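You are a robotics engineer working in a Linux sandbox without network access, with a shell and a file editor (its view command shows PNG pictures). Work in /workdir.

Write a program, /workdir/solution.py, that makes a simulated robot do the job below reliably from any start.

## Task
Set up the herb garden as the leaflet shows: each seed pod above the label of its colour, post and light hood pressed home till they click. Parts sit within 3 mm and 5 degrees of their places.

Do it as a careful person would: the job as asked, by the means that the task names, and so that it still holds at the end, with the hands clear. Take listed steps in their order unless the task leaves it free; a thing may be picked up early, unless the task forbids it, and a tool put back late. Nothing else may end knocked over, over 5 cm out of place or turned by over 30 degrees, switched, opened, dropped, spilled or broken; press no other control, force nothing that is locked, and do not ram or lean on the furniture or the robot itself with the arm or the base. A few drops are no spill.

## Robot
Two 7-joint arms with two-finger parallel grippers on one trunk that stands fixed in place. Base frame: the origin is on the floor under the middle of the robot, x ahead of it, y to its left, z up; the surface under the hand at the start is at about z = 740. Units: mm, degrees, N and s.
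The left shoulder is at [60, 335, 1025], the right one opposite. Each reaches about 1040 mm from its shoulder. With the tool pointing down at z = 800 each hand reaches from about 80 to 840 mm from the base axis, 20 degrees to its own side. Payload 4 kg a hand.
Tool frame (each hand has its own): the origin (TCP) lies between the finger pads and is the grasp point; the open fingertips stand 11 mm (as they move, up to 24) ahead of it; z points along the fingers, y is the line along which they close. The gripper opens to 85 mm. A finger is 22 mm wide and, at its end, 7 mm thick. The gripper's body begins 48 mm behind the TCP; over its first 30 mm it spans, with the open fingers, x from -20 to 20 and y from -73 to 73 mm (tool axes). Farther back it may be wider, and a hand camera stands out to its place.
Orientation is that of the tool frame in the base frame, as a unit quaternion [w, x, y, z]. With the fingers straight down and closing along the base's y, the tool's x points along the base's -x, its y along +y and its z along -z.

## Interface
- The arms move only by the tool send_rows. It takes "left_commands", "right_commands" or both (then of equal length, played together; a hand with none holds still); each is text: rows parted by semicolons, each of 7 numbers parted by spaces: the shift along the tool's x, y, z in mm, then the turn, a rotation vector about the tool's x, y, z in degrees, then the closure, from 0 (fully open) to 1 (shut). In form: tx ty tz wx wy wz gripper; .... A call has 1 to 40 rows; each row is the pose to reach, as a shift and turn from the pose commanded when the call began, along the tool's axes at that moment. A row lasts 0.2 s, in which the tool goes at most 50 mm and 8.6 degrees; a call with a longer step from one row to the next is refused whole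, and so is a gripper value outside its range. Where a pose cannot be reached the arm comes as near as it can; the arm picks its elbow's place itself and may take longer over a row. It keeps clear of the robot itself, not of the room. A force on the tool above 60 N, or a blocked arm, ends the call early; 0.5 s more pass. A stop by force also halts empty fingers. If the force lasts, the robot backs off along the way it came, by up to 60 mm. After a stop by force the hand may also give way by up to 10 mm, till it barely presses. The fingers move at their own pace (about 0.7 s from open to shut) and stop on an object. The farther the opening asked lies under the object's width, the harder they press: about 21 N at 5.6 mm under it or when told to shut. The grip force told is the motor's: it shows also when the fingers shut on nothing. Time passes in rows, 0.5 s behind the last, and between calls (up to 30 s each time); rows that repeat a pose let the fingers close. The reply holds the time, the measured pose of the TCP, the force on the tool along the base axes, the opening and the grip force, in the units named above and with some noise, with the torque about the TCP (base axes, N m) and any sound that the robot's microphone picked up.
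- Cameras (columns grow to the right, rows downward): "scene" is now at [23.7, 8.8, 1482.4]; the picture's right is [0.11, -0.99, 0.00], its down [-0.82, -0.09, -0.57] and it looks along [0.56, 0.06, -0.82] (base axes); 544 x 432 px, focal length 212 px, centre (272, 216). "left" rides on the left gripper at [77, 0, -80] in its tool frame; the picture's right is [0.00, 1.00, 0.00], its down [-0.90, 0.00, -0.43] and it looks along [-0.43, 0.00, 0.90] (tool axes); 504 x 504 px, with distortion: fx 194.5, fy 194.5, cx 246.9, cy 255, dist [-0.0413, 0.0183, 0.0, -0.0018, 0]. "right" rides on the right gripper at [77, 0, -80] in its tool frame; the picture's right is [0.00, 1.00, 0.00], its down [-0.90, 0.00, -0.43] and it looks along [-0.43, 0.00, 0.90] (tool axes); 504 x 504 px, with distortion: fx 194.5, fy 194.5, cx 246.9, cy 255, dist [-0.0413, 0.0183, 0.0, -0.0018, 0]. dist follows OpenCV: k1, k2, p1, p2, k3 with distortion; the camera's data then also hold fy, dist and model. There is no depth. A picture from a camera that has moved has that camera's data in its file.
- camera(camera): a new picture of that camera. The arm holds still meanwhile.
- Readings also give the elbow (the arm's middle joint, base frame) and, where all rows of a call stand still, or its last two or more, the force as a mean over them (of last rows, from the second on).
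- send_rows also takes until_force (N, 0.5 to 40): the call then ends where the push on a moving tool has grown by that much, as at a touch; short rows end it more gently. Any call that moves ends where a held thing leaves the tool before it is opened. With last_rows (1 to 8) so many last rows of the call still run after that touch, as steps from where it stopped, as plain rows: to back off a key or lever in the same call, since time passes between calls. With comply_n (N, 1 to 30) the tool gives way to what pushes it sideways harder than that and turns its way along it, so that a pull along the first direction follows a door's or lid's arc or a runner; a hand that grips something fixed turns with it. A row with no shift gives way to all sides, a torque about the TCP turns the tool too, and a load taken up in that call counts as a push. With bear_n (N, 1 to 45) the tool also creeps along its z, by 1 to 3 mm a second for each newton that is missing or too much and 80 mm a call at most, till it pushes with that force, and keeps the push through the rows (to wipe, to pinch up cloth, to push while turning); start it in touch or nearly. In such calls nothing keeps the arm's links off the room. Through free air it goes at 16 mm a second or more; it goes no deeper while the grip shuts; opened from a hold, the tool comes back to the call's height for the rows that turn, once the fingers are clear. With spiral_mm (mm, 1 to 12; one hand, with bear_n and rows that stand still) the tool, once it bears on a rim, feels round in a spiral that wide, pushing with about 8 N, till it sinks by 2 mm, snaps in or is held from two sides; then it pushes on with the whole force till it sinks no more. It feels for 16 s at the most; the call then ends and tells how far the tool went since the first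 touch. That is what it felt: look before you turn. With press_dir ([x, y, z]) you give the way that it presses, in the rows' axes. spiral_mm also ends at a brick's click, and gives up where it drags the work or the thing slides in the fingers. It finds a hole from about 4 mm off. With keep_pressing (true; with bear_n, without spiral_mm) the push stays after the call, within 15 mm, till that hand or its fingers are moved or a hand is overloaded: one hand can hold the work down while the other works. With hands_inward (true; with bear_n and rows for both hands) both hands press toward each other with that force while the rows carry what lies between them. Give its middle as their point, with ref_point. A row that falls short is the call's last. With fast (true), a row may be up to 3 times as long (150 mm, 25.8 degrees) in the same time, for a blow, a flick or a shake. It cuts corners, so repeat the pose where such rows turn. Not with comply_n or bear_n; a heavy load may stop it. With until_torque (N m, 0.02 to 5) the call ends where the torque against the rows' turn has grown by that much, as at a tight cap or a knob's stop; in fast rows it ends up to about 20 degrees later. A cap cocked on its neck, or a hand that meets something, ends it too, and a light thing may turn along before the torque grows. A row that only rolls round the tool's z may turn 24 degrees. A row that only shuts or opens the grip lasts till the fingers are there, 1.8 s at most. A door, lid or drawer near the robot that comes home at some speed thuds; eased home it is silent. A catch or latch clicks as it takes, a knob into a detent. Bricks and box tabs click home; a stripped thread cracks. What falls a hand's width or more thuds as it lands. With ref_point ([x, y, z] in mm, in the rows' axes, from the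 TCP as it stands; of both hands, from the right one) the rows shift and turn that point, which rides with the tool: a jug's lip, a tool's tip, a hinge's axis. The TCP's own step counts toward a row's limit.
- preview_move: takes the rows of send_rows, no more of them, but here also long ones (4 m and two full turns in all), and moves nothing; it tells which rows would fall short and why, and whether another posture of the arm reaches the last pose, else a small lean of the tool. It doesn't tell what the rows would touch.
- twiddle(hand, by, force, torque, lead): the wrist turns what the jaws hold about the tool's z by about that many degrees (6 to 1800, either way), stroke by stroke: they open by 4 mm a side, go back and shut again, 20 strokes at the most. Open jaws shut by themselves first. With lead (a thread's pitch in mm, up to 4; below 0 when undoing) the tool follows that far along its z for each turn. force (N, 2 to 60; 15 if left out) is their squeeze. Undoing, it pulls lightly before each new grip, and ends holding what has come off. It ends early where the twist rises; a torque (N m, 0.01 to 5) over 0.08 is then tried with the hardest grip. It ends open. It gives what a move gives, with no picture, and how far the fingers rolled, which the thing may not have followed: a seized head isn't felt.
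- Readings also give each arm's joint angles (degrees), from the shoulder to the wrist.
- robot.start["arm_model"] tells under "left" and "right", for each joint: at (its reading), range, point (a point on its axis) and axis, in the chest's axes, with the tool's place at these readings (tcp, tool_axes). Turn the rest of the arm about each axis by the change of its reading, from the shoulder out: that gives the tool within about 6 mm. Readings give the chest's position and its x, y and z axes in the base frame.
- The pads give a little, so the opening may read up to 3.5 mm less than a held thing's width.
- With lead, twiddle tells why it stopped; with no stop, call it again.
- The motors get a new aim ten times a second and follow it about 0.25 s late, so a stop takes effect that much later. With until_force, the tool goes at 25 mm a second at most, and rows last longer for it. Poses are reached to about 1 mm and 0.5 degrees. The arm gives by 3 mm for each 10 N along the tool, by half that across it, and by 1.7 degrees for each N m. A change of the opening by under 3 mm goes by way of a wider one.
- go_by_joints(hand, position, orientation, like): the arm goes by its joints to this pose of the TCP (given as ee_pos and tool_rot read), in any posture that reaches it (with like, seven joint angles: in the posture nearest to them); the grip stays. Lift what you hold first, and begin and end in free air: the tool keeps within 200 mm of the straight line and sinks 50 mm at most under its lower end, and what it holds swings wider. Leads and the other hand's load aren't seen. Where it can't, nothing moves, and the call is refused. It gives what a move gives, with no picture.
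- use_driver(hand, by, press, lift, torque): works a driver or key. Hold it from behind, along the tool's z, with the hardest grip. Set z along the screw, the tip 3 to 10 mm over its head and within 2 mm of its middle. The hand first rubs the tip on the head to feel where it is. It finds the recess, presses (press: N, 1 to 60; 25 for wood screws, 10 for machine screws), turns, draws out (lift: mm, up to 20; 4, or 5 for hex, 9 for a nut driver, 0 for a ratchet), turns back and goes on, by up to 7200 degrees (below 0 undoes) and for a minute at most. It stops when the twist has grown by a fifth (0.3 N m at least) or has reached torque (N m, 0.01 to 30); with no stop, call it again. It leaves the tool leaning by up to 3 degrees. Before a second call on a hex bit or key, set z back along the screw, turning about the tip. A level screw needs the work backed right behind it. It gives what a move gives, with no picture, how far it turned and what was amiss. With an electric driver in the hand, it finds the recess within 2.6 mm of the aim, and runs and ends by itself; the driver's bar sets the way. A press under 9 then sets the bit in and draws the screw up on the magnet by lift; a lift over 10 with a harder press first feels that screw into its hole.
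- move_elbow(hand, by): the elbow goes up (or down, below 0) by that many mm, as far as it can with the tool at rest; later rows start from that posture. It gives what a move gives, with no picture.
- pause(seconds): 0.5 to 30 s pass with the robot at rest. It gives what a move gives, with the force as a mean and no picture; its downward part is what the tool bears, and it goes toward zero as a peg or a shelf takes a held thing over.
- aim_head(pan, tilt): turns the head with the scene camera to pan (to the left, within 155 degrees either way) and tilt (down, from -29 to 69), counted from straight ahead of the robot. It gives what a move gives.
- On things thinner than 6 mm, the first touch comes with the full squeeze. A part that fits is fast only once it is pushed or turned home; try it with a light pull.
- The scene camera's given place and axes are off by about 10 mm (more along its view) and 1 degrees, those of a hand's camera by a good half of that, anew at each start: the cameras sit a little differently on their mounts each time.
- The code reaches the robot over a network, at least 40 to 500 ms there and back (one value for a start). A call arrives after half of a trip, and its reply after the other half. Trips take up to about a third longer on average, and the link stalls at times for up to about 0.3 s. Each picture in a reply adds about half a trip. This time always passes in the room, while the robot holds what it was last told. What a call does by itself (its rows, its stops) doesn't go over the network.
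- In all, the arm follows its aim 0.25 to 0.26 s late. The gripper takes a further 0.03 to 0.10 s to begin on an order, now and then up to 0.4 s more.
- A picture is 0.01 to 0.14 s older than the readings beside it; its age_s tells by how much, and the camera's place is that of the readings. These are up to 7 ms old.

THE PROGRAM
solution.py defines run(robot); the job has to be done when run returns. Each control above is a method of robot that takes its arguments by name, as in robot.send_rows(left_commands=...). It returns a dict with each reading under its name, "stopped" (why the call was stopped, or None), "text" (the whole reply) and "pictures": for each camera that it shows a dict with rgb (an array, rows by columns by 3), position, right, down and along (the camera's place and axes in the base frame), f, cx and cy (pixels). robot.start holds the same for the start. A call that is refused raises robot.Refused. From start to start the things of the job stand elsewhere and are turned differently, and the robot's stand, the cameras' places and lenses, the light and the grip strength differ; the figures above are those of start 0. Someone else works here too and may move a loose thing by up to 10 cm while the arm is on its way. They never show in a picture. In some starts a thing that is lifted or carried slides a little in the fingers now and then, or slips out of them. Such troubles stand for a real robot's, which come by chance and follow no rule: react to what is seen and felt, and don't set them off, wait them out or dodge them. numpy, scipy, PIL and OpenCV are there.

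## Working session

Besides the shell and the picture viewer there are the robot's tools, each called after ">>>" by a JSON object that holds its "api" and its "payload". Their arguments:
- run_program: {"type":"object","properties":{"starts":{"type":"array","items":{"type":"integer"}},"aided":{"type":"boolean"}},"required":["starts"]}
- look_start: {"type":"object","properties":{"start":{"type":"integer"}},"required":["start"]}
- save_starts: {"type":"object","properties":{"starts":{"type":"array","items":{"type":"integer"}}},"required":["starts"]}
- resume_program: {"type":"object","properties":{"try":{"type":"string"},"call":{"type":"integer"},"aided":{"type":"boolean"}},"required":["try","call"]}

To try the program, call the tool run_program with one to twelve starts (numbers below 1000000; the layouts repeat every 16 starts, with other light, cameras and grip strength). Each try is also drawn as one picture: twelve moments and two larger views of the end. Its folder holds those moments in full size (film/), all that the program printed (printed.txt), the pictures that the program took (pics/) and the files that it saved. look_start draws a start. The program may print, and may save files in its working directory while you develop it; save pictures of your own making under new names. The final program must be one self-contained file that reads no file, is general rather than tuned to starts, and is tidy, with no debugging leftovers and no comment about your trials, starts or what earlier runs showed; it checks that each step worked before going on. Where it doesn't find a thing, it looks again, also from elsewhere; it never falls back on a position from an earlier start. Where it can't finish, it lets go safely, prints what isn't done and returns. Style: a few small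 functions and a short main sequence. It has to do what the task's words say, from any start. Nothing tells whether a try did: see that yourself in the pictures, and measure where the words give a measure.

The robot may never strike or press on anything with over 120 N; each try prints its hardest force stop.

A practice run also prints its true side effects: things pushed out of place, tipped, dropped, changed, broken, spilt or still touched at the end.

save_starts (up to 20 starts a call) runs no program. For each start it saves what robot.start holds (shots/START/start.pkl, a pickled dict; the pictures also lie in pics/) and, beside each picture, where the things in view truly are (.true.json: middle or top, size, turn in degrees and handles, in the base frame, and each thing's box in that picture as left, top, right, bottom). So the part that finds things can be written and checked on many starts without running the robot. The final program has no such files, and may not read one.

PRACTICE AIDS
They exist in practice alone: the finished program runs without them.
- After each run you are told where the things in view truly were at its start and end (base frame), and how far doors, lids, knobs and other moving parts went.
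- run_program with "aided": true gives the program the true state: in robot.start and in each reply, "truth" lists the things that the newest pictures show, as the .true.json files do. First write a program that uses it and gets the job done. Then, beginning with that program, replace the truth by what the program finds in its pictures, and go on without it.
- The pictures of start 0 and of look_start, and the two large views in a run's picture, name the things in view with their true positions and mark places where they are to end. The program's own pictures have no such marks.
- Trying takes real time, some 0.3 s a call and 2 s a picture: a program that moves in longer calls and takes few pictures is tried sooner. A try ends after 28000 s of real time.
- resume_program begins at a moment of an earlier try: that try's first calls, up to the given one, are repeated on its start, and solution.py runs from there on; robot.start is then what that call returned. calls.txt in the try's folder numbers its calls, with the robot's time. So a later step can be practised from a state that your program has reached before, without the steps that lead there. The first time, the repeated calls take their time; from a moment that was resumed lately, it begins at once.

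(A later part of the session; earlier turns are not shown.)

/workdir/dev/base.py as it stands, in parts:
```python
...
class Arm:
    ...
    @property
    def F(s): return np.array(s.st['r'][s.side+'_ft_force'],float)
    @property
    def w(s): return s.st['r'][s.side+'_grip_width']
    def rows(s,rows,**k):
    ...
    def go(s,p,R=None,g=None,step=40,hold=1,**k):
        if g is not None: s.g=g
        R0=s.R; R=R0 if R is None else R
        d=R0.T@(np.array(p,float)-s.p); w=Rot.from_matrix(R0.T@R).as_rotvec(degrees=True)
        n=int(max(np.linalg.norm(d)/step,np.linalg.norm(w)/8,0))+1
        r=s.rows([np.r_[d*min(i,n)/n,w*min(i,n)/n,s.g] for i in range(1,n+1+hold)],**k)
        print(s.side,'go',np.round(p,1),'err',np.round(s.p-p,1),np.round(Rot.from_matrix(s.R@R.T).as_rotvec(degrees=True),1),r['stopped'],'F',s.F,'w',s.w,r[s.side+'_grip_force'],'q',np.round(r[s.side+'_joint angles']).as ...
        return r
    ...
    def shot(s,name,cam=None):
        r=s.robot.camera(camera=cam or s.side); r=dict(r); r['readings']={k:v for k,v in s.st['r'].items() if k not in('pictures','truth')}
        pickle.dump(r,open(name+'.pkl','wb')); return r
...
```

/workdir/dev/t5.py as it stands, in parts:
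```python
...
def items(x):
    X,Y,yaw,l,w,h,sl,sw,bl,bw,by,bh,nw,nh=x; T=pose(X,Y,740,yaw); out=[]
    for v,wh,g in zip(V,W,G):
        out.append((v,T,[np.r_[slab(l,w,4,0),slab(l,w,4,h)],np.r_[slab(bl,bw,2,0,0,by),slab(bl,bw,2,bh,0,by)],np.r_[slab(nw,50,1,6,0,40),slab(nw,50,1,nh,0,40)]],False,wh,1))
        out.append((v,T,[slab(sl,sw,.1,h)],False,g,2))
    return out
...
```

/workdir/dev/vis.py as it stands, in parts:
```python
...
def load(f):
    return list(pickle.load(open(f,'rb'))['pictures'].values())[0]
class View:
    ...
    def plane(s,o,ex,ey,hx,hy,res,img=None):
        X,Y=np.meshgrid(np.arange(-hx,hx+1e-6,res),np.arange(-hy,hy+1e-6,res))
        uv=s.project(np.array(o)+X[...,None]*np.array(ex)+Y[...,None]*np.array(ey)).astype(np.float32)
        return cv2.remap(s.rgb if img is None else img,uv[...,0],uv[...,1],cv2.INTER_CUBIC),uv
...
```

View /workdir/dev/a.png

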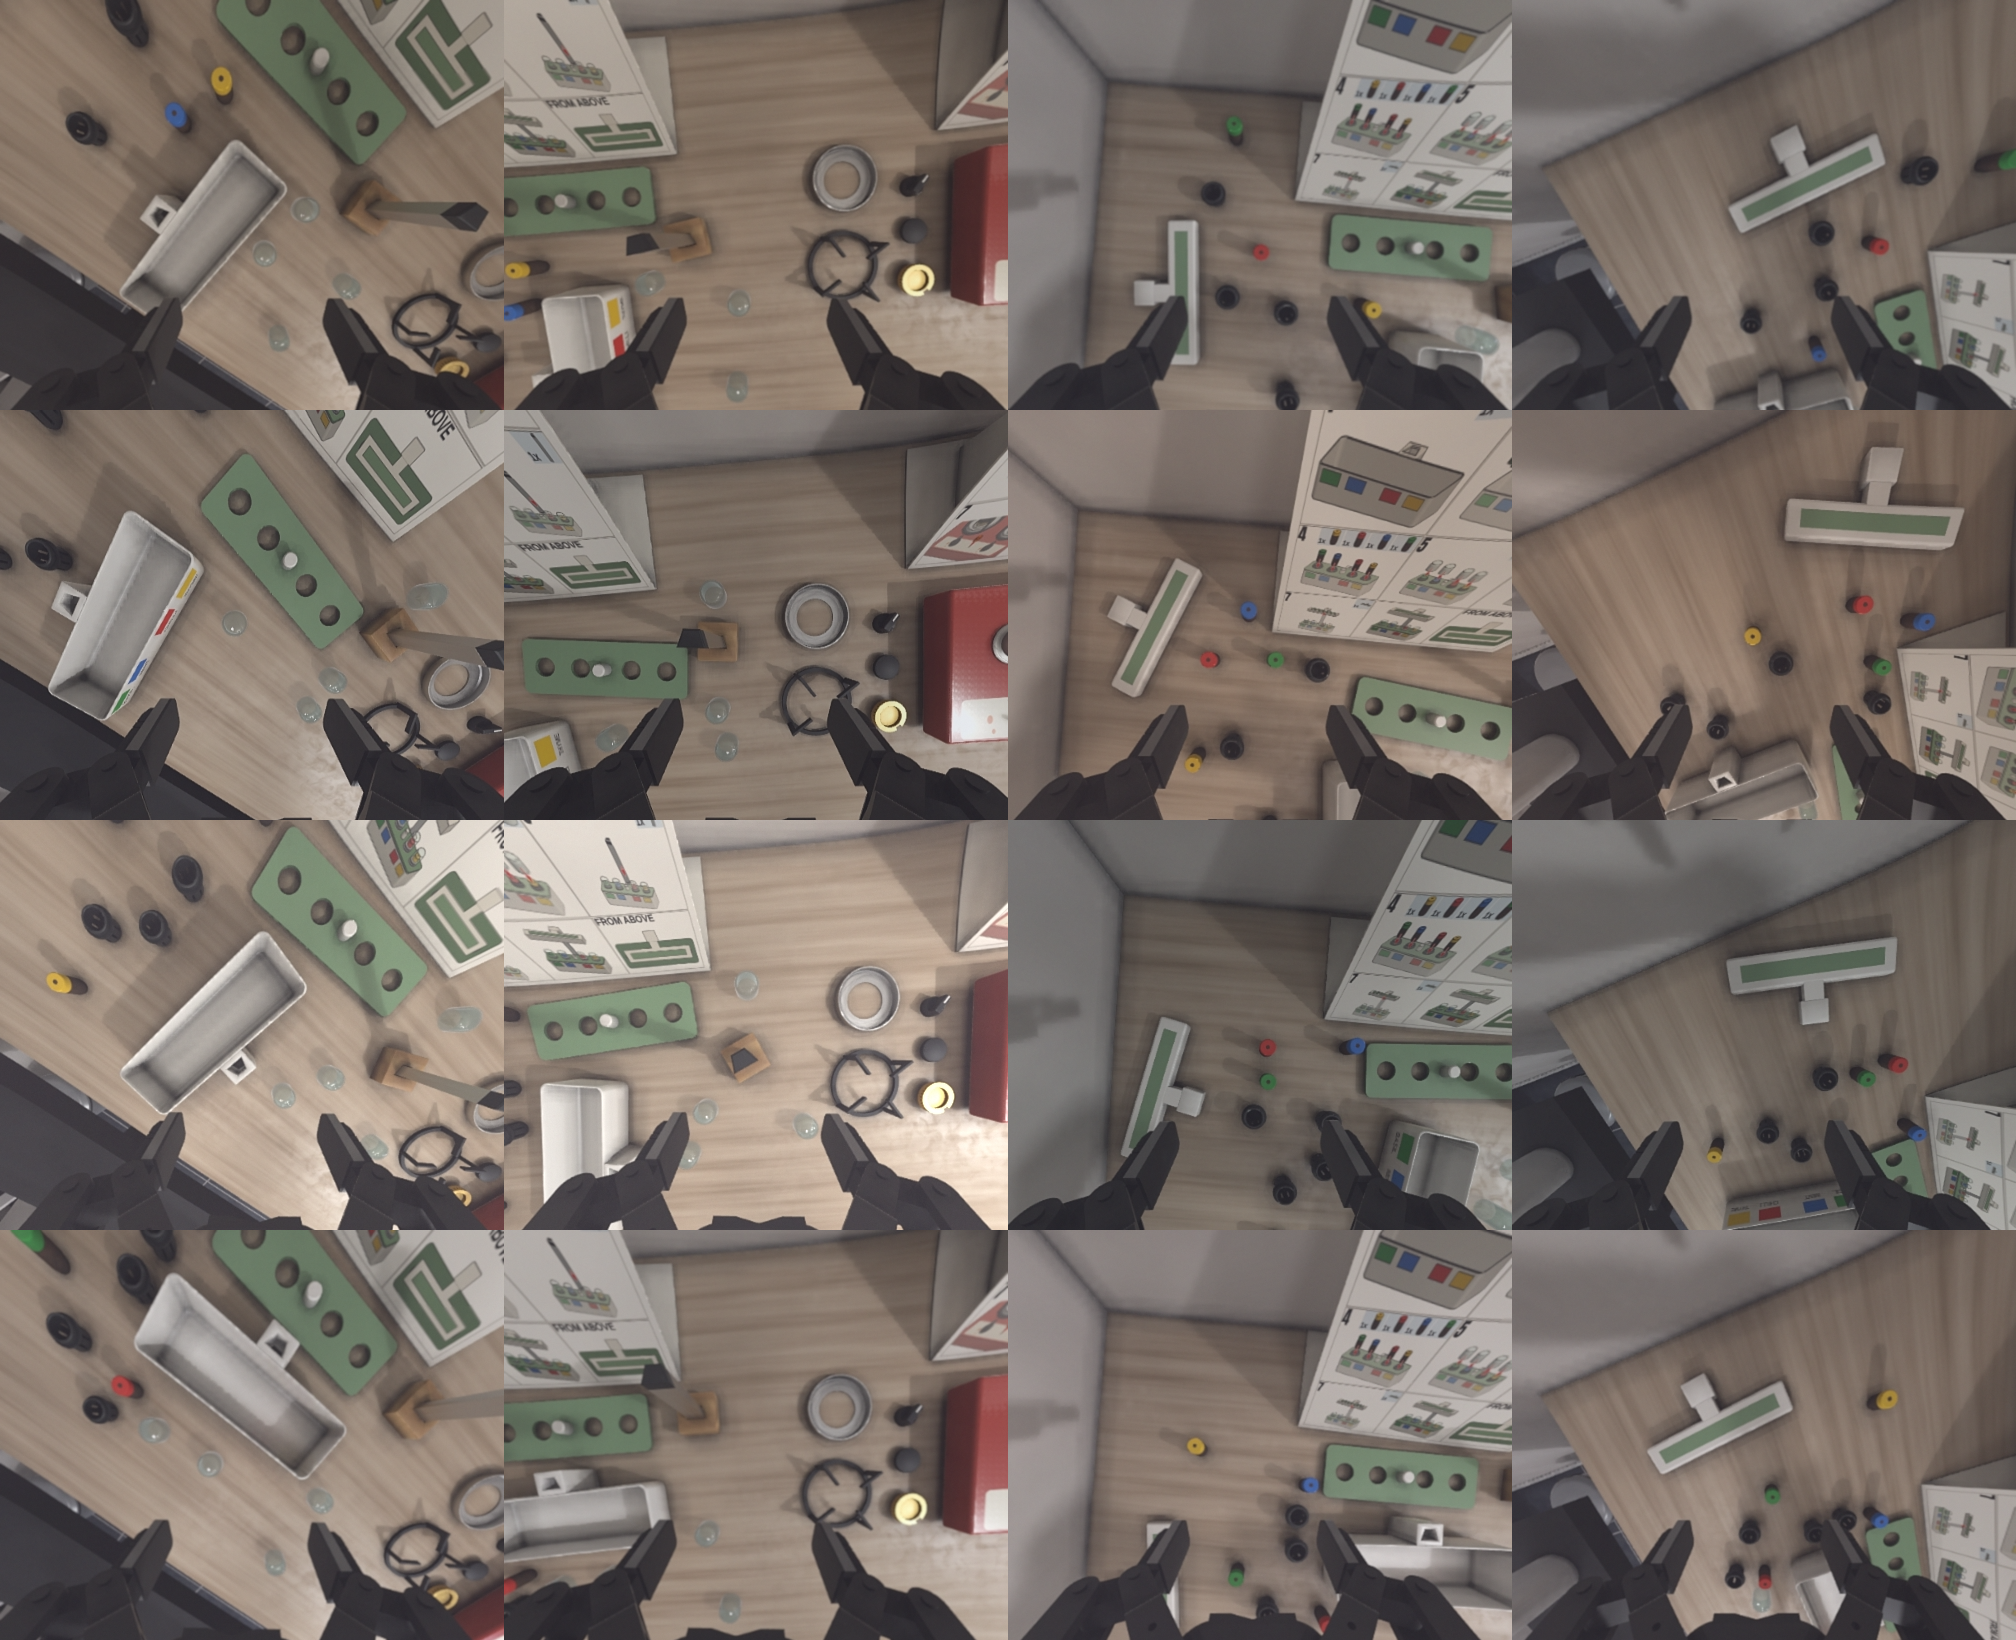

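```bash
cd /workdir; mkdir -p src; cat > src/a_head.py <<'E'
"""Sets up the herb garden: deck, net pots, seed pods, domes, lamp post, light hood.

Poses are 4 x 4 matrices in the base frame (mm). A part's origin is the middle of its
foot; its x runs along the garden and its y points to the garden's rear (the socket).
"""
from dataclasses import dataclass, field

import cv2
import numpy as np
from scipy.ndimage import gaussian_filter1d, map_coordinates, maximum_filter
from scipy.optimize import least_squares
from scipy.spatial.transform import Rotation

TABLE = 740.0
TRAVEL = 1010.0          # height of the TCP for long moves
UP = np.array([0.0, 0.0, 1.0])
HOLES = (-112.0, -47.0, 47.0, 112.0)
SOCKET = 68.0
COLOURS = ("green", "blue", "red", "yellow")


class Trouble(Exception):
    """A step did not work; it may be tried again."""


# ---------------------------------------------------------------- geometry

def pose(x=0.0, y=0.0, z=0.0, yaw=0.0, pitch=0.0, roll=0.0):
    (ca, cb, cc), (sa, sb, sc) = (f(np.radians([yaw, pitch, roll])) for f in (np.cos, np.sin))
    return np.array([[ca * cb, ca * sb * sc - sa * cc, ca * sb * cc + sa * sc, x],
                     [sa * cb, sa * sb * sc + ca * cc, sa * sb * cc - ca * sc, y],
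                     [-sb, cb * sc, cb * cc, z],
                     [0.0, 0.0, 0.0, 1.0]])


def tool(point, heading, tilt):
    """The tool with its camera toward `heading` and its fingers swung that way by `tilt`."""
    return pose(*point, heading, -tilt, 180.0)


def apply(T, points):
    return np.asarray(points, float) @ T[:3, :3].T + T[:3, 3]


def raised(T, height):
    return pose(z=height) @ T


def yaw_of(T):
    return np.degrees(np.arctan2(T[1, 0], T[0, 0]))


def lean_of(T):
    return np.degrees(np.arccos(np.clip(T[2, 2], -1, 1)))


def gap(A, B):
    """Level distance between two poses."""
    return np.linalg.norm(A[:2, 3] - B[:2, 3])


def wrap(angle):
    return (angle + 180.0) % 360.0 - 180.0


inv = np.linalg.inv

E
cat > src/b_arm.py <<'E'

# ---------------------------------------------------------------- arms

def fingertip(opening):
    """How far the fingertips stand ahead of the TCP."""
    return np.sqrt(57.15 ** 2 - (opening / 2 - 4.9) ** 2) - 32.05


def hand_points(opening):
    """Points on the outside of fingers, links, camera and wrist, in the tool frame."""
    tip, y = fingertip(opening), opening / 2
    rings = [(tip, 11, y, y + 7), (tip - 7, 11, y, y + 13), (tip - 20, 11, y, y + 13),
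             (tip - 34, 14, y, y + 22), (tip - 48, 20, y, y + 31), (-48, 20, 0, y / 2 + 45),
             (-65, 20, 0, y / 4 + 63), (-80, 25, 0, y / 4 + 63)]
    points = [(x, side * v, z) for z, half, inner, outer in rings for side in (-1, 1)
              for x in (-half, 0, half) for v in np.linspace(inner, outer, 2 + int((outer - inner) / 15))]
    points += [(x, v, z) for x in (55, 76, 97) for v in (-22, 0, 22) for z in (-62, -84, -105)]
    points += [(47 * np.cos(a), 47 * np.sin(a), z)
               for a in np.arange(14) * np.pi / 7 for z in range(-100, -330, -25)]
    return np.array(points)


class Arm:
    UPPER, FORE, WRIST = 421.0, 314.4, 309.5

    def __init__(self, robot, side):
        self.robot, self.side = robot, side
        self.sign = 1 if side == "left" else -1
        self.shoulder = np.array([60.0, 335.0 * self.sign, 1025.0])
        self.reading = robot.start
        self.closure = 0.0
        self.held_width = None
        self.camera_fix = np.zeros(6)

    def read(self, name):
        return np.array(self.reading[f"{self.side}_{name}"], float)

    @property
    def pose(self):
        T = pose(*self.read("ee_pos"))
        T[:3, :3] = Rotation.from_quat(np.roll(self.read("tool_rot"), -1)).as_matrix()
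        return T

    @property
    def opening(self):
        return float(self.read("grip_width"))

    def posture(self, T):
        """Joint angles with the elbow up, and the distance from shoulder to wrist."""
        d = T[:3, 3] - self.WRIST * T[:3, 2] - self.shoulder
        span = np.linalg.norm(d)
        a, b, c = self.UPPER, self.FORE, np.clip(span, 120, self.UPPER + self.FORE - 0.5)
        swing = np.degrees(np.arctan2(d[1], d[0]))
        lift = np.degrees(np.arccos(d[2] / span) - np.arccos((a * a + c * c - b * b) / (2 * a * c)))
        bend = np.degrees(np.arccos((c * c - a * a - b * b) / (2 * a * b)))
        W = pose(yaw=swing, pitch=lift + bend).T[:3, :3] @ T[:3, :3] @ np.diag([-1, -1, 1])
        q5, q6, q7 = np.degrees([np.arctan2(W[1, 2], W[0, 2]), np.arccos(W[2, 2]),
                                 np.arctan2(W[2, 1], -W[2, 0])])
        return np.array([-self.sign * swing, lift, 0, bend, self.sign * q5, q6, self.sign * q7]), span

    def strain(self, T):
        """0 for an easy pose, growing toward the arm's limits, infinite beyond them."""
        q, span = self.posture(T)
        left = np.array([(731 - span) / 40, (140 - q[3]) / 15, (q[5] - 12) / 20, (112 - q[5]) / 15,
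                         (120 - abs(q[4])) / 60, (165 - abs(q[6])) / 60])
        return np.inf if left.min() < 0 else np.sum(np.maximum(1 - left, 0) ** 2)

    def overhead(self, T):
        """The pose at travelling height over T, drawn toward the shoulder if that is too far."""
        T = raised(T, max(TRAVEL - T[2, 3], 0))
        inward = (self.shoulder - T[:3, 3]) * [1, 1, 0]
        while self.posture(T)[1] > 715:
            T = pose(*inward * 5 / np.linalg.norm(inward)) @ T
        return T

    def note(self, reply):
        self.reading = reply
        if self.held_width and self.opening < self.held_width - 8:
            self.held_width = None
            raise Trouble("it slipped out of the fingers")
        return reply

    def send(self, rows, **options):
        text = ";".join(" ".join(f"{v:.3f}" for v in (*row, self.closure)) for row in rows)
        return self.note(self.robot.send_rows(**{f"{self.side}_commands": text}, **options))

    def line(self, T, step=30.0, **options):
        """Moves straight to T; tells whether the move ran to its end."""
        D = inv(self.pose) @ T
        move = np.r_[D[:3, 3], Rotation.from_matrix(D[:3, :3]).as_rotvec(degrees=True)]
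        count = min(int(max(np.linalg.norm(move[:3]) / step, np.linalg.norm(move[3:]) / 6)) + 1, 39)
        return not self.send([move * min(i / count, 1) for i in range(1, count + 2)], **options)["stopped"]

    def settle(self, T):
        """Takes up what a move in free air fell short by."""
        for _ in range(3):
            D = inv(self.pose) @ T
            if np.linalg.norm(D[:3, 3]) < 0.7 and Rotation.from_matrix(D[:3, :3]).magnitude() < 0.006:
                break
            self.line(T)

    def rise(self, height=70.0):
        """Goes straight up by `height`, then on to travelling height."""
        if self.pose[2, 3] < TRAVEL - 30:
            T = raised(self.pose, height)
            if gap(self.overhead(self.pose), T) > 1:
                self.line(T, 20)
            self.line(self.overhead(self.pose), 25)

    def swing(self, T, splits=2):
        """Goes by the joints to a pose at travelling height."""
        turn = np.roll(Rotation.from_matrix(T[:3, :3]).as_quat(), 1)
        try:
            reply = self.robot.go_by_joints(hand=self.side, position=T[:3, 3].tolist(),
                                            orientation=turn.tolist(), like=self.posture(T)[0].tolist())
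        except self.robot.Refused:
            if not splits:
                raise Trouble("the arm found no way there") from None
            middle = (T[:3, 3] + self.pose[:3, 3]) / 2
            heading = np.degrees(np.arctan2(*(middle - self.shoulder)[1::-1]))
            self.swing(self.overhead(tool(middle, heading, 10)), splits - 1)
            return self.swing(T, splits - 1)
        if self.note(reply)["stopped"]:
            raise Trouble("the arm was stopped on its way")

    def open(self, opening=85.0):
        self.held_width = None
        self.closure = max(1 - opening / 85.0, 0.0)
        self.send([np.zeros(6)])

    def shut(self, width):
        self.closure = 1.0
        self.send([np.zeros(6)])
        if abs(self.opening - width) > 4:
            raise Trouble("the fingers did not close on it")
        self.held_width = self.opening

    def park(self):
        T = tool((330, 400 * self.sign, 1030), 0, 0)
        if gap(self.pose, T) > 30:
            self.rise()
            self.swing(T)

E
cat > dev/aided.py <<'E'

import pickle, json
@dataclass
class Kind:
    height: float
    blocks: list
    grip: tuple = (0, 0, 0)
    grasps: list = field(default_factory=list)
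    seat: float = 0.0
    lead: float = 0.0
    push: float = 4.0
    centre: float = 0.0

ANY = range(0, 360, 15)
KINDS = {
    "tank": Kind(70, [(0, 0, 150, 50, 11, 70), (0, SOCKET, 22, 18, 2, 70)], centre=18),
    "deck": Kind(30, [(0, 0, 150, 50, 11, 10), (0, 0, 12, 12, 12, 30)], (0, 0, 24), [(h, 22) for h in ANY], 64, 14),
    "pot": Kind(39, [(0, 0, 20, 20, 20, 39)], (0, 0, 32), [(h, 41) for h in ANY], 46.5, 35),
    "pod": Kind(47, [(0, 0, 13.5, 13.5, 13.5, 47)], (0, 0, 42), [(h, 26.5) for h in ANY], 50.5, 42),
    "dome": Kind(37, [(0, 0, 21, 21, 21, 37)], (0, 0, 22), [(h, 42) for h in ANY], 77.5, 28),
    "post": Kind(170, [(0, 0, 14, 9, 1, 170), (0, 0, 30, 28, 1, 36)], (0, 0, 154), [(0, 18), (180, 18)], 30, 48, 35),
    "hood": Kind(24, [(0, 0, 130, 25, 5, 24), (0, SOCKET, 22, 19, 1, 24), (0, 40, 14, 20, 1, 24)], (0, SOCKET, 13), [(90, 44), (270, 44)], 184, 24, 35, 31),
}
NAMES={'tank':'tank','deck':'deck','pot':'net pot','pod':'seed pod','dome':'dome','post':'post','hood':'hood'}
@dataclass(eq=False)
class Part:
    name: str
    kind: str
    T: np.ndarray

def clearance(points, parts):
    least = points[:, 2].min() - TABLE + 10
    for part in parts:
        P = apply(inv(part.T), points)
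        for x, y, hx, hy, r, top in KINDS[part.kind].blocks:
            d = np.hypot(np.maximum(abs(P[:, 0] - x) - hx + r, 0), np.maximum(abs(P[:, 1] - y) - hy + r, 0)) - r
            least = min(least, np.hypot(np.maximum(d, 0), np.maximum(P[:, 2] - top, 0)).min())
    return least

def grip_pose(kind, heading, tilt, width):
    return tool(KINDS[kind].grip, heading, tilt) @ pose(z=9 - fingertip(width))

def way_cost(arm, T, opening, parts):
    near, far = raised(T, 60), arm.overhead(T)
    cost = max(arm.strain(P) for P in (T, near, far))
    if cost == np.inf: return cost
    P = hand_points(opening); A = apply(near, P); B = apply(far, P)
    room = clearance(np.vstack([apply(T, P), A, .7*A+.3*B, .35*A+.65*B]), parts)
    return np.inf if room < 3 else cost + 3 * max(1 - room / 22, 0) ** 2

class Job:
    def __init__(s, robot):
        s.robot=robot; s.arms=[Arm(robot,'left'),Arm(robot,'right')]; s.parts=[]; s.placed=[]; s.n=0; s.log=open('log.txt','w')
    def say(s,*a): print(*a,file=s.log,flush=True)
    def truth(s,r):
        out=[]
        for t in r['truth']:
            k=[k for k,v in NAMES.items() if t['name'].endswith(v)]
            if not k: continue
            k=k[0]; T=pose(*t['centre'],t['yaw'])@pose(0,-KINDS[k].centre,-KINDS[k].height/2)
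            p=Part(t['name'].split()[0] if k=='pod' else k,k,T); p.raw=t; out.append(p)
        return out
    def shot(s,arm,tag,part=None):
        r=dict(s.robot.camera(camera=arm.side)); r['readings']={k:v for k,v in arm.reading.items() if k not in('pictures','truth')}
        r['tag']=tag; r['part']=part and part.name; pickle.dump(r,open(f'p{s.n:03d}_{part and part.name}_{tag}.pkl','wb')); s.n+=1
        return s.truth(r)
    def near(s,seen,part,T=None):
        T=part.T if T is None else T
        c=[p for p in seen if p.name==part.name]
        return min(c,key=lambda p:np.linalg.norm(p.T[:3,3]-T[:3,3])) if c else None
    def survey(s):
        seen=[]
        for arm,views in zip(s.arms[::-1],([(520,-40,40,10),(640,-270,-5,20),(400,-300,-20,5)],[(520,100,-50,10),(700,330,5,25),(560,400,70,10),(380,250,-10,5)])):
            s.other(arm).park() if s.parts else None
            for x,y,h,t in views:
                arm.rise(); arm.swing(tool((x,y,TRAVEL),h,t)); seen+=s.shot(arm,'survey')
            if arm.side=='right': arm.park()
        s.parts=[]
        for p in seen[::-1]:
            if not any(p.name==q.name and np.linalg.norm(p.T[:3,3]-q.T[:3,3])<15 for q in s.parts): s.parts.append(p)
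        s.tank=[p for p in s.parts if p.name=='tank'][0]
    def other(s,arm): return s.arms[arm is s.arms[0]]
    def plan(s,part,goal):
        K=KINDS[part.kind]; others=[p for p in s.parts if p is not part]; best=(np.inf,)
        turns=ANY if part.kind in('pot','pod','dome') else (0,180) if part.kind=='deck' else (0,)
        for arm in s.arms:
            for tilt in (0,10,20,30,40):
                memo={}
                for h,w in K.grasps:
                    G=grip_pose(part.kind,h,tilt,w); T=part.T@G
                    c=way_cost(arm,T,w+18,others)+(tilt/45)**2+.3*(arm.sign*part.T[1,3]<0)
                    if part.T[0,3]>620 and -260<part.T[1,3]<330 and part.kind!='post': c+=((apply(T,hand_points(w+18))[:,0].max()-part.T[0,3])/60)**2
                    if c>=best[0]: continue
                    for turn in turns:
                        key=(h+turn)%360
                        if key not in memo: memo[key]=way_cost(arm,raised(goal@pose(yaw=turn)@G,8),w+12,others)
                        if c+memo[key]<best[0]: best=(c+memo[key],arm,G,w,turn,h,tilt)
        if best[0]==np.inf: raise Trouble('no grasp')
        s.say('  plan',round(best[0],2),best[1].side,'h',round(wrap(best[5]+yaw_of(part.T))),'t',best[6],'place h',round(wrap(best[5]+best[4]+yaw_of(goal))))
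        return best[1:5]
    def put(s,part,where):
        K=KINDS[part.kind]; seat=pose(*where,K.seat)
        for _ in range(3):
            arm,G,w,turn=s.plan(part,s.tank.T@seat); s.other(arm).park(); arm.rise()
            arm.swing(arm.overhead(part.T@G)); arm.closure=1-(w+18)/85
            arm.line(raised(part.T@G,60),until_force=10) if 0 else arm.line(raised(part.T@G,60))
            seen=s.shot(arm,'look',part); s.check(seen)
            p=s.near([p for p in seen if not any(q is not part and q.name==p.name and gap(q.T,p.T)<10 for q in s.parts)],part)
            if p is None: raise Trouble('gone')
            d=gap(p.T,part.T); part.T=p.T if part.kind not in('pot','pod','dome') else pose(*p.T[:3,3],yaw_of(part.T))
            if d>8: s.say('  MOVED at look',d); continue
            arm.settle(raised(part.T@G,45))
            ok=arm.line(part.T@G,8,until_force=6)
            if ok: arm.settle(part.T@G)
            seen=s.shot(arm,'around',part); p=s.near(seen,part)
            if not ok or p is None or gap(p.T,part.T)>4: s.say('  MOVED/touch at around',ok,p and p.raw,arm.reading['stopped']); continue
            break
        else: raise Trouble('never got there')
        arm.shut(w); hold=inv(arm.pose)@part.T
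        s.say('  shut',arm.opening,arm.read('grip_force'))
        arm.rise(); goal=s.tank.T@seat@pose(yaw=turn)
        arm.swing(arm.overhead(goal@inv(hold)))
        arm.line(raised(goal@inv(hold),K.lead+20))
        for tag in ('hover','above'):
            seen=s.shot(arm,tag,part); s.check(seen); p=s.near(seen,part,arm.pose@hold); t=s.near(seen,s.tank)
            if t: s.tank.T=t.T
            e=(inv(arm.pose)@p.T)[:3,3]-hold[:3,3] if p else np.zeros(3)
            s.say('  ',tag,'in hand',e.round(1),p and (p.raw['tilt'],p.raw['yaw']),round(yaw_of(arm.pose@hold)),'w',arm.opening)
            if p and np.linalg.norm(e)>1.5: hold[:3,3]+=e
            goal=s.tank.T@seat@pose(yaw=turn); arm.settle(raised(goal@inv(hold),K.lead))
        ok=arm.line(raised(goal@inv(hold),-3 if K.push<10 else -14),3,until_force=K.push)
        s.say('  in',ok,'short',round((arm.pose@hold)[2,3]-goal[2,3],1),arm.read('ft_force'),[l for l in arm.reading['text'].split('\n') if 'heard' in l])
        s.shot(arm,'seated',part); arm.open(w+12); arm.line(raised(arm.pose,60),15)
        seen=s.shot(arm,'after',part); s.check(seen); p=s.near(seen,part,goal)
        s.say('  after',p and (inv(s.tank.T@seat)@p.T)[:3,3].round(1),p and p.raw['tilt'])
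        part.T=s.tank.T@seat; s.placed.append(part)
        if part.kind=='post': part.kind='post'
    def check(s,seen):
        for p in seen:
            if p.raw['centre'][2]<780 or p.name=='post':
                q=s.near(s.parts,p)
                if q and gap(q.T,p.T)>5 and p.T[2,3]<748 and not getattr(q,'told',0): s.say('  OFF',p.raw,q.T[:3,3].round()); q.told=1

class Spy:
    def __init__(s,robot): s.r=robot; s.start=robot.start; s.Refused=robot.Refused; s.f=open('spy.txt','w'); s.k=0
    def __getattr__(s,n):
        def f(**k):
            s.k+=1
            try: r=getattr(s.r,n)(**k)
            except s.Refused as e: print(s.k,n,'REFUSED',e,file=s.f,flush=True); raise
            if n!='camera':
                h=k.get('hand') or ('left' if 'left_commands' in k else 'right')
                print(s.k,n,r['t'],h,r[h+'_ee_pos'],'w',r[h+'_grip_width'],r[h+'_grip_force'],'F',r[h+'_ft_force'],np.round(r[h+'_joint angles']).astype(int).tolist(),r['stopped'] or '',[l for l in r['text'].split('\n') if 'heard' in l] or '',file=s.f,flush=True)
            return r
        return f

def run(robot):
    job=Job(Spy(robot)); job.survey()
    steps=[('deck',(0,0))]+[('pot',(u,0)) for u in HOLES]+[(c,(u,0)) for c,u in zip(COLOURS,HOLES)]+[('dome',(u,0)) for u in HOLES]+[('post',(0,SOCKET)),('hood',(0,0))]
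    for name,where in steps:
        for attempt in range(2):
            c=[p for p in job.parts if p.name==name and p.T[2,3]<750 and p.raw['tilt']<10]
            if not c: job.say('NONE',name); break
            part=min(c,key=lambda p:p.T[0,3]); job.say(name,part.T[:2,3].round(),'call',job.robot.k)
            try: job.put(part,where); break
            except Trouble as e:
                job.say('  TROUBLE',e,'call',job.robot.k)
                for a in job.arms:
                    if a.pose[0,3]>345: job.say([p.raw for p in job.shot(a,'trouble',part) if p.name==name])
                    a.open(); a.rise()
                if 'no grasp' in str(e): break
                job.survey(); job.say([p.raw for p in job.parts if p.name==name])
    for a in job.arms: a.open(); a.park()
E
cat src/a_head.py src/b_arm.py dev/aided.py > solution.py
cat > dev/t8.py <<'E'
import sys,pickle,time,glob; sys.path.insert(0,'/workdir'); sys.path.insert(0,'/workdir/dev')
from solution import *
import base
class Rb: pass
for s in range(16):
    rb=Rb(); rb.start=pickle.load(open(f'/workdir/shots/{s}/start.pkl','rb')); J=Job(rb); J.say=lambda *a:out.append(f'{a[1]}{a[2][0]} {a[4]},{a[6]},{a[8]}')
    if s==0:
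        T=tool((600,100,900),30,20)
        for a in J.arms: print(a.posture(T)[0].round(),base.posture(a.side,T[:3,3],base.tool(30,20))[0].round(),np.allclose(T[:3,:3],base.tool(30,20)))
    tr={}
    for f in glob.glob(f'/workdir/shots/{s}/pics/*.true.json'):
        for t in json.load(open(f))['things']: tr[t['name'],tuple(t['centre'])]=t
    J.parts=J.truth({'truth':tr.values()}); J.tank=[p for p in J.parts if p.name=='tank'][0]; out=[]; t0=time.time()
    for name,where in [('deck',(0,0))]+[('pot',(u,0)) for u in HOLES]+[(c,(u,0)) for c,u in zip(COLOURS,HOLES)]+[('dome',(u,0)) for u in HOLES]+[('post',(0,SOCKET)),('hood',(0,0))]:
        part=min([p for p in J.parts if p.name==name and p.T[2,3]<750],key=lambda p:p.T[0,3]); g=J.tank.T@pose(*where,KINDS[part.kind].seat)
        try: J.plan(part,g)
        except Trouble: out.append('XXX'+name)
        part.T=g
    print(s,round(time.time()-t0),' | '.join(out))
E
cd dev && python3 t8.py
```

```text
[ 33.  39.   0.  82.  23.  52. -76.] [ 33.  39.   0.  82.  23.  52. -76.] True
[ 40.  46.   0.  68.   5.  46. -13.] [ 40.  46.   0.  68.   5.  46. -13.] True
0 9 1.47l 0,30,7 | 1.76l 19,0,-83 | 1.77l -39,0,52 | 1.67l 2,0,-128 | 2.01l -110,0,37 | 2.89l -55,10,-68 | 3.02l -150,0,-128 | 2.75l -84,0,-128 | 1.69l -112,0,-8 | 0.55r 119,10,37 | 0.47r 16,0,82 | 0.41r -40,0,-53 | 1.62r 41,30,67 | 0.13r 68,10,97 | 0.63l 106,0,7
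1 9 1.48l 0,30,-91 | 1.67l 88,0,-1 | 3.0l -162,0,-136 | 1.67l -80,0,-1 | XXXpot | XXXgreen | 1.35l -5,0,-1 | 2.96l -93,0,-136 | 2.39l -161,0,-136 | 0.61r 109,10,14 | 0.48r -91,0,149 | 0.41r -87,0,14 | 0.42r -84,0,-1 | 0.25r -82,0,-1 | 0.51l -85,0,-91
2 9 1.51l 0,30,-110 | 1.68l -132,0,25 | 1.67l -5,0,-65 | 1.67l -62,0,-20 | 3.56l 55,10,-35 | 2.48l -154,0,-65 | 2.83l -60,10,-5 | 2.75l -151,0,-65 | 1.78l -53,0,-20 | 0.41r -95,0,70 | 0.41r -79,0,145 | 0.41r -72,0,10 | 0.46r -46,10,-50 | 0.16r 83,10,160 | 0.51l -53,0,-110
3 9 1.16r 158,0,81 | 2.31l -88,0,-144 | 1.75l 59,0,6 | 1.67l -99,0,-129 | 3.14l -156,0,51 | 3.03l 87,0,51 | 2.24l 5,10,36 | 1.67l -89,0,21 | 1.35l -87,0,-114 | 0.41r -29,0,96 | 0.41l -138,0,-24 | 0.41r -83,0,-9 | 4.39r 35,10,36 | 0.24r -97,0,6 | 1.99l 67,30,96
4 9 1.53r 61,20,82 | 1.73l -112,0,-128 | 1.67l 43,0,-68 | 2.93l -153,0,-113 | XXXpot | 2.99l -52,10,-98 | 2.93l -67,10,-98 | 1.58l -30,0,-113 | 1.89l 71,0,-68 | 0.42r -82,0,-38 | 0.41r -104,0,112 | 0.41r -86,0,-38 | 0.46r 59,10,-38 | 0.03r 67,0,112 | 0.51l 58,0,22
5 9 1.48l 0,30,2 | 1.98l -3,0,-88 | 1.67l 61,0,-88 | 1.69l -11,0,-58 | 3.29l 56,10,-73 | 1.35l -116,0,32 | 2.5l -157,0,-133 | 3.62l -41,20,-58 | 3.1l -156,0,-28 | 0.46r 122,10,32 | 0.47r -66,0,-58 | 0.42r -85,0,-58 | 0.59r -18,20,92 | 0.05r 71,10,92 | 0.81l 119,10,2
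6 8 1.37l -60,20,-61 | 1.67l 1,0,59 | 1.67l -52,0,-61 | 1.71l 64,0,-91 | 4.05l -57,10,-61 | 1.35l -102,0,29 | 1.35l 65,0,44 | 2.59l -149,0,-136 | 2.93l -67,10,-46 | 0.73r -104,10,44 | 0.49r -37,10,59 | 0.43r 3,0,74 | 0.64r -2,20,89 | 0.05r 106,10,89 | 0.68l 99,10,-1
7 8 1.7r 61,10,60 | 1.67l -103,0,-120 | 1.76l -110,0,-75 | 1.91l -71,0,45 | 3.65l 61,10,-45 | 2.43l -157,0,-120 | 2.66l -154,0,45 | 3.04l -58,10,-60 | 1.8l 48,10,-45 | 0.42r -51,0,45 | 0.59r -88,10,60 | 0.76l -25,10,-90 | 0.41r -100,0,75 | XXXpost | 0.71l 82,10,0
8 8 1.51r 4,30,82 | 1.92l -97,0,-8 | 1.67l -57,0,-38 | 2.79l -158,0,-53 | 3.11l -157,0,-68 | 3.29l 48,10,-53 | 3.41l -51,20,37 | 3.06l 58,10,-8 | 1.38l -102,0,-53 | 0.46r -48,10,7 | 0.41r -105,0,-8 | 0.41r 48,0,-8 | 0.7r -13,10,-23 | 0.01r 115,0,-8 | 0.53l -103,0,-98
9 8 1.45l -63,20,-60 | 2.01l -89,0,-120 | 1.71l -110,0,60 | 3.08l -145,0,-120 | 3.59l -155,0,0 | 1.35l -69,0,-90 | 3.4l 56,20,45 | 1.46l -79,0,-90 | 2.79l -58,10,-60 | 0.46r 128,10,0 | 0.41r 16,0,75 | 0.41r -98,0,75 | 1.44r 58,20,90 | 0.05r 91,10,90 | 0.68l 70,10,0
10 7 1.39l -61,20,-102 | 2.36l -113,0,-117 | 1.67l -79,0,48 | 1.67l 47,0,-147 | 3.18l -161,0,-117 | 2.5l -154,0,48 | 1.45l 44,0,-132 | 2.67l -149,0,-117 | 1.96l 6,10,-132 | 0.47r -69,10,48 | 0.41r -72,0,78 | 0.41r 14,0,48 | 0.47r 60,10,3 | 0.08r 114,0,48 | 0.59l 138,0,-42
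11 8 1.56l 1,30,1 | 1.67l -94,0,-89 | 1.67l -131,0,46 | 1.98l -66,0,-89 | 3.5l 57,10,-44 | 2.44l 1,20,46 | 1.95l 60,10,-89 | 1.77l 34,0,-89 | 1.72l -76,10,-44 | 0.76l -78,10,46 | 0.41l -136,0,-89 | 0.46r -41,10,61 | 1.56r -48,30,76 | XXXpost | 0.75l 76,10,1
12 8 1.51l 0,30,3 | 1.69l -47,0,33 | 1.67l 33,0,-87 | 4.11l -129,0,63 | 3.33l -161,0,33 | 1.35l -101,0,-12 | 2.89l -152,0,-117 | 1.62l 20,0,-132 | 1.99l -1,10,-42 | 0.76l -118,10,-102 | 0.41l -119,0,-72 | 0.46l 5,10,-87 | 0.41r 99,0,63 | XXXpost | 0.77l 96,10,3
13 8 1.49l -66,20,-62 | 1.67l -87,0,-122 | 1.68l -44,0,43 | 1.76l -84,0,-92 | 2.02l -113,0,-47 | 3.38l -55,20,43 | 1.35l 79,0,43 | 1.36l -146,0,-77 | 1.71l -28,0,-92 | 0.51r 119,10,-2 | 0.61r 105,10,118 | 0.41r -94,0,58 | 0.59r 11,20,88 | 0.28r 96,10,88 | 0.67l 92,0,-2
14 10 1.52l -62,20,-59 | 1.98l -81,0,76 | 1.9l -165,0,-119 | 1.67l 56,0,-89 | 2.19l -98,0,61 | 1.35l -18,0,-119 | 2.46l 10,20,31 | 2.71l -93,0,46 | 3.69l 0,20,46 | 0.65r -26,20,31 | 0.49r 88,10,61 | 1.47r 156,0,106 | 1.87r -57,20,76 | 0.2r 62,20,91 | 0.51l -63,0,1
15 9 1.35l -60,20,-129 | 1.73l -105,0,-159 | 1.75l -114,0,-144 | 1.84l -67,0,21 | 4.82l -1,10,-69 | 2.75l -148,0,-39 | 1.53l -117,0,-144 | 1.52l -98,0,21 | 1.71l -69,10,-54 | 0.76r -114,10,-54 | 0.52r 99,0,-9 | 0.41r -106,0,36 | 0.46r -71,10,21 | 0.3r -85,0,21 | 0.51l -38,0,-69
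```

```bash
cd /workdir; python3 - <<'E'
s=open('dev/aided.py').read()
s=s.replace('''    grip: tuple = (0, 0, 0)
''','''    grip: float = 0.0
''')
a=s.index('ANY = '); b=s.index('NAMES=')
s=s[:a]+'''ANY = range(0, 360, 15)
def all_round(width): return [(0, 0, h, width) for h in ANY]
KINDS = {
    "leaflet": Kind(0, [(100, 0, 100, 205, 1, 400)]),
    "stand": Kind(0, [(0, 0, 32, 28, 1, 36)]),
    "tank": Kind(70, [(0, 0, 150, 50, 11, 70), (0, SOCKET, 22, 18, 2, 70)], centre=18),
    "deck": Kind(30, [(0, 0, 150, 50, 11, 10), (0, 0, 12, 12, 12, 30)], 24, all_round(22), 64, 14),
    "pot": Kind(39, [(0, 0, 20, 20, 20, 39)], 32, all_round(41), 46.5, 35),
    "pod": Kind(47, [(0, 0, 13.5, 13.5, 13.5, 47)], 42, all_round(26.5), 50.5, 42),
    "dome": Kind(37, [(0, 0, 21, 21, 21, 37)], 22, all_round(42), 77.5, 28),
    "post": Kind(170, [(0, 0, 14, 9, 1, 170)], 154, [(0, 0, 0, 18), (0, 0, 180, 18)]+[(-1.5*k, -4.1, h+17.7*k, 26.2) for k in (-1,1) for h in (90,270)], 30, 48, 35),
    "hood": Kind(24, [(0, 0, 130, 25, 5, 24), (0, SOCKET, 22, 19, 1, 24), (0, 40, 14, 20, 1, 24)], 13, [(0, SOCKET, 90, 44), (0, SOCKET, 270, 44)], 184, 24, 35, 31),
}
'''+s[b:]
a=s.index('def clearance'); b=s.index('class Job')
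s=s[:a]+'''def blocks_of(parts):
    return [(inv(part.T @ pose(x, y)), *size) for part in parts for x, y, *size in KINDS[part.kind].blocks]

def distance(points, block):
    T, half_x, half_y, radius, top = block
    P = apply(T, points)
    side = np.linalg.norm(np.maximum(abs(P[:, :2]) - [half_x - radius, half_y - radius], 0), axis=1) - radius
    return np.hypot(np.maximum(side, 0), np.maximum(P[:, 2] - top, 0)).min()

def way_cost(arm, T, opening, blocks):
    near, far = raised(T, 50), arm.overhead(T)
    cost = max(arm.strain(P) for P in (T, near, far))
    if cost == np.inf: return cost
    P = hand_points(opening); A = apply(near, P); B = apply(far, P)
    P = np.vstack([apply(T, P), A, .7*A+.3*B, .35*A+.65*B]); P=P[P[:,2]<990]
    room = min(distance(P, b) for b in blocks)
    return np.inf if room < 3 else cost + 4 * max(1 - room / 20, 0) ** 2

'''+s[b:]
a=s.index('    def plan'); b=s.index("        if best[0]==np.inf")
s=s[:a]+'''    def plan(s,part,goal):
        K=KINDS[part.kind]; others=blocks_of([p for p in s.parts+s.fixed if p is not part]); best=(np.inf,)
        beside=[b for b in others if distance([(*goal[:2,3],0)],b)>0]
        turns=ANY if part.kind in('pot','pod','dome') else (0,180) if part.kind=='deck' else (0,)
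        for tilt in (0,10,20,30,40):
            for arm in s.arms:
                memo={}
                for x,y,h,w in K.grasps:
                    G=tool((x,y,K.grip),h,tilt)@pose(z=9-fingertip(w))
                    c=(tilt/35)**2+.3*(arm.sign*part.T[1,3]<0)+2*(x!=0)
                    if c<best[0]: c+=way_cost(arm,part.T@G,w+18,others)
                    if c>=best[0]: continue
                    for turn in turns:
                        key=(h+turn)%360
                        if key not in memo: memo[key]=way_cost(arm,raised(goal@pose(yaw=turn)@G,3),w+12,beside)
                        if c+memo[key]<best[0]: best=(c+memo[key],arm,G,w,turn,h,tilt)
'''+s[b:]
s=s.replace('''        s.tank=[p for p in s.parts if p.name=='tank'][0]
''','''        s.settle()
    def settle(s):
        s.tank=[p for p in s.parts if p.name=='tank'][0]
        if not hasattr(s,'fixed'):
            g=lambda n:[p for p in s.parts if p.name==n][0].T
            s.fixed=[Part('leaflet','leaflet',pose(max(g('deck')[0,3]+68,790),25,740)),Part('stand','stand',raised(g('post'),-6))]
''')
s=s.replace("arm.line(raised(part.T@G,60),until_force=10) if 0 else arm.line(raised(part.T@G,60))","arm.line(raised(part.T@G,50))").replace("arm.settle(raised(part.T@G,45))","arm.settle(raised(part.T@G,42))")
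open('dev/aided.py','w').write(s)
s=open('src/b_arm.py').read()
s=s.replace("np.sum(np.maximum(1 - left, 0) ** 2)","np.sum(np.maximum(1 - left, 0) ** 2) + (q[6] / 200) ** 2").replace("(731 - span)","(732 - span)").replace("height=70.0","height=50.0")
open('src/b_arm.py','w').write(s)
s=open('dev/t8.py').read()
s=s.replace("J.tank=[p for p in J.parts if p.name=='tank'][0]","J.settle()").replace("f'{a[1]}{a[2][0]}","f'{a[1]:.1f}{a[2][0]}")
open('dev/t8.py','w').write(s)
E
cat src/a_head.py src/b_arm.py dev/aided.py > solution.py; cd dev; python3 t8.py | tail -16
```

```text
0 3 1.0r 60,20,67 | 0.1l -41,0,-23 | 0.1l -24,0,-68 | 0.0l -13,0,-68 | 0.1l -5,10,-53 | 0.1l -10,10,-38 | 3.2l -30,40,-83 | 0.0l 6,0,-68 | 0.3l -67,10,-38 | 0.3l -61,0,-38 | 0.1r 16,0,82 | 0.1r 5,0,82 | 1.1r 41,30,67 | 0.4r 68,10,97 | 0.7l 106,0,7
1 3 1.1l 0,30,-91 | 0.0l -17,0,-46 | 0.0l -12,0,-16 | 0.1l -35,0,-16 | 0.6l 2,20,-1 | 2.4l 3,40,29 | 0.0l -20,0,-16 | 0.1l -3,10,-16 | 0.0l -26,0,-31 | 0.2r 19,0,44 | 0.4l -91,0,-16 | 0.0r 18,0,14 | 0.2r 81,0,29 | 0.5r -82,0,-1 | 0.7l -85,0,-91
2 2 1.2l -60,20,10 | 0.0l -27,0,-50 | 0.0l -20,0,-35 | 0.0l -2,0,-35 | 0.4l -20,10,-35 | 0.0l -19,0,-50 | 0.2l -60,10,-35 | 0.1l -16,10,-35 | 0.4r 67,10,25 | 0.0r 10,0,25 | 0.2r -64,0,-5 | 0.0r 3,0,-5 | 0.1r -1,10,10 | 0.7r -97,0,-20 | 0.6l -53,0,-110
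3 3 0.2r 8,10,111 | 0.6r 47,10,66 | 0.2l 44,0,-9 | 0.0l -24,0,-9 | 1.4l 39,20,21 | 0.3l -3,0,-39 | 0.6l 5,10,6 | 0.1l 1,10,-9 | 0.0l 3,0,-24 | 0.0r 16,0,51 | 0.0l -33,0,-9 | 0.0r 22,0,21 | XXXdome | 0.6r -97,0,6 | 2.2l 67,20,96
4 3 0.8r 61,20,82 | 0.1l 23,0,-38 | 0.0l -2,0,-53 | 0.0l -3,0,-53 | 2.3l -34,30,-83 | 0.6l -82,10,-83 | 0.1l -7,10,-53 | 0.1l -30,10,-53 | 0.3l -4,10,-53 | 0.1r 8,0,67 | 0.1r 1,0,97 | 0.1r 19,0,97 | 0.3r 59,10,82 | 0.2r 67,0,112 | 0.5l 58,0,22
5 3 1.0l -60,20,-58 | 0.3l -18,0,-28 | 0.1l -74,0,-73 | 0.1l -11,0,-73 | 0.1l -4,10,-58 | 0.0l -11,0,-43 | 0.1l -7,0,-73 | XXXred | 1.9l 39,40,-88 | 0.3r 107,10,47 | 0.1r 24,0,77 | 0.1r 5,0,77 | 0.4r 12,10,62 | 0.3r 71,10,92 | 0.9l 119,10,2
6 2 0.9l -60,20,-61 | 0.0l -14,0,-31 | 0.1l -22,0,-76 | 0.1l 4,0,-76 | 0.7l -27,20,-61 | 0.0l -12,0,-46 | 0.1l -70,0,-76 | 0.1l -14,0,-76 | 0.1l -7,10,-46 | 0.6l -59,10,-46 | 0.2r 23,0,74 | 0.1r 3,0,74 | 0.4r 13,10,59 | 0.4r 106,0,89 | 0.7l 99,10,-1
7 3 0.5r 61,10,60 | 0.0l -43,0,-30 | 0.1l -20,0,-75 | 0.2l -26,0,-75 | 2.2l 31,40,-90 | 0.0l -22,0,-45 | 0.0l -4,0,-75 | 0.7l 77,0,-75 | 0.2l 18,10,-45 | 0.0r 39,0,45 | 0.2r 2,0,75 | 0.4l -25,10,-60 | 0.0r 5,0,60 | 2.4r 31,20,18 | 0.7l 82,10,0
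8 3 1.0r 4,30,82 | 0.2l -7,0,-23 | 0.0l -12,0,-23 | 0.0l -8,0,-23 | 0.0l -7,0,-38 | 0.1l 3,10,-23 | 2.8r 9,40,-8 | 0.3l -2,10,-23 | 0.0l -12,0,-38 | 0.2r 72,10,37 | 0.0r 0,0,7 | 0.0r 18,0,7 | 0.3r -13,10,22 | 0.3r 115,0,-8 | 0.8l -103,0,-98
9 2 0.6l -63,20,-60 | 0.3l 1,0,-30 | 0.1l -20,0,-75 | 0.1l 35,0,-75 | 0.1l -5,10,-60 | 0.0l -9,0,-45 | XXXblue | 0.1l -4,0,-75 | 0.1l -13,10,-45 | 0.2r 53,0,45 | 0.0r 16,0,75 | 0.1r 7,0,75 | 0.2r -17,10,60 | 0.4r 91,10,90 | 0.6l 70,10,0
10 2 0.6l -46,20,-87 | 0.4r 67,10,48 | 0.1l -4,0,33 | 0.2l 47,0,-102 | 0.8l 49,20,-102 | 0.0l -19,0,3 | 0.2l -16,0,33 | 0.1l 1,0,-102 | 0.4l 6,10,-87 | 0.3r 21,0,48 | 0.0r 18,0,48 | 0.0r -1,0,48 | 0.2r 45,10,33 | 0.3r 114,0,48 | 0.8l 138,0,-42
11 3 1.0l 1,30,1 | 0.0l -19,0,-14 | 0.1l -41,0,-74 | 0.2l -6,10,-74 | 0.6l 57,10,-59 | 0.6l 1,20,-44 | 0.4l 0,10,-74 | 0.4l 4,0,-74 | 0.2l -1,0,-44 | 0.4l -63,10,-44 | 0.1l -46,0,-74 | 0.1r 34,0,76 | 0.1r 27,0,61 | 2.4r 39,20,19 | 0.6l 76,10,1
12 2 1.0l 0,30,3 | 0.0l -17,0,-12 | 0.1l -12,0,-72 | 1.1l 51,0,-72 | 0.2l 19,10,-57 | 0.0l 4,0,-42 | 0.2l -2,10,-72 | 0.3l 35,10,-57 | 0.3l -1,10,-42 | 0.4l -58,10,-42 | 0.1l -29,0,-72 | 0.2l -10,10,-57 | 0.1r 39,0,63 | 2.3r 17,20,21 | 0.7l 96,10,3
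13 2 0.5l -51,20,-47 | 0.0l -42,0,-32 | 0.1l -29,0,-77 | 0.1l 21,0,-77 | 0.1l 7,10,-62 | XXXgreen | 0.1l -56,0,-77 | 0.0l -41,0,-77 | 0.3l 47,10,-47 | 0.3r 29,0,43 | 0.2r 15,0,73 | 0.0r 11,0,73 | 0.3r 11,10,58 | 0.5r 96,0,88 | 0.6l 92,0,-2
14 3 0.6l -62,20,-59 | 0.3l -21,0,-14 | 0.4l 15,0,-74 | 0.1l -4,0,-74 | 0.3l 37,10,-59 | 0.0l -18,0,-44 | 0.7l 10,20,-74 | 0.1l -3,0,-74 | 0.7l -30,20,-59 | 0.3l -41,0,-44 | 0.3r -2,0,76 | 0.1r 51,0,76 | 1.1r -12,20,61 | 0.6r 62,20,91 | 0.5l -63,0,1
15 2 0.7l -60,20,-129 | 0.1l -30,0,-54 | 0.2l -9,0,6 | 0.2l -22,10,6 | 0.6l -16,20,-9 | 0.2l -43,10,-24 | 0.3l -27,0,6 | 0.2l -8,0,6 | 0.1l 6,10,-24 | 0.5r -9,0,21 | 0.1r 9,0,21 | 0.0r -1,0,21 | 0.1r 4,10,21 | 0.5r -85,0,21 | 0.5l -38,0,-69
```

```bash
cd /workdir/dev; cat > t9.py <<'E'
from vis import *
out=[]
for s in (1,2,3,4,8,10,12,15):
    L=pickle.load(open(f'../runs/010_start{s}/survey.pkl','rb')); ims=[]
    for i,sl in ((3,slice(150,None)),(6,slice(0,150))):
        v=View(list(L[i]['pictures'].values())[0]); im,uv=v.plane([850,0,740],[0,-1,0],[-1,0,0],400,200,2.); ims.append(im)
    im=np.hstack([ims[1][:,:200],ims[0][:,200:]]).copy()
    for y in range(-400,401,100): im[:,min((400-y)//2,400)][::3]=(255,0,255)
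    for x in (700,800,900,1000): im[(1050-x)//2][::3]=(255,0,255)
    out.append(im)
cv2.imwrite('a.png',np.vstack([np.hstack(out[:4]),np.hstack(out[4:])])[...,::-1])
E
python3 t9.py
```

```text
(no output)
```

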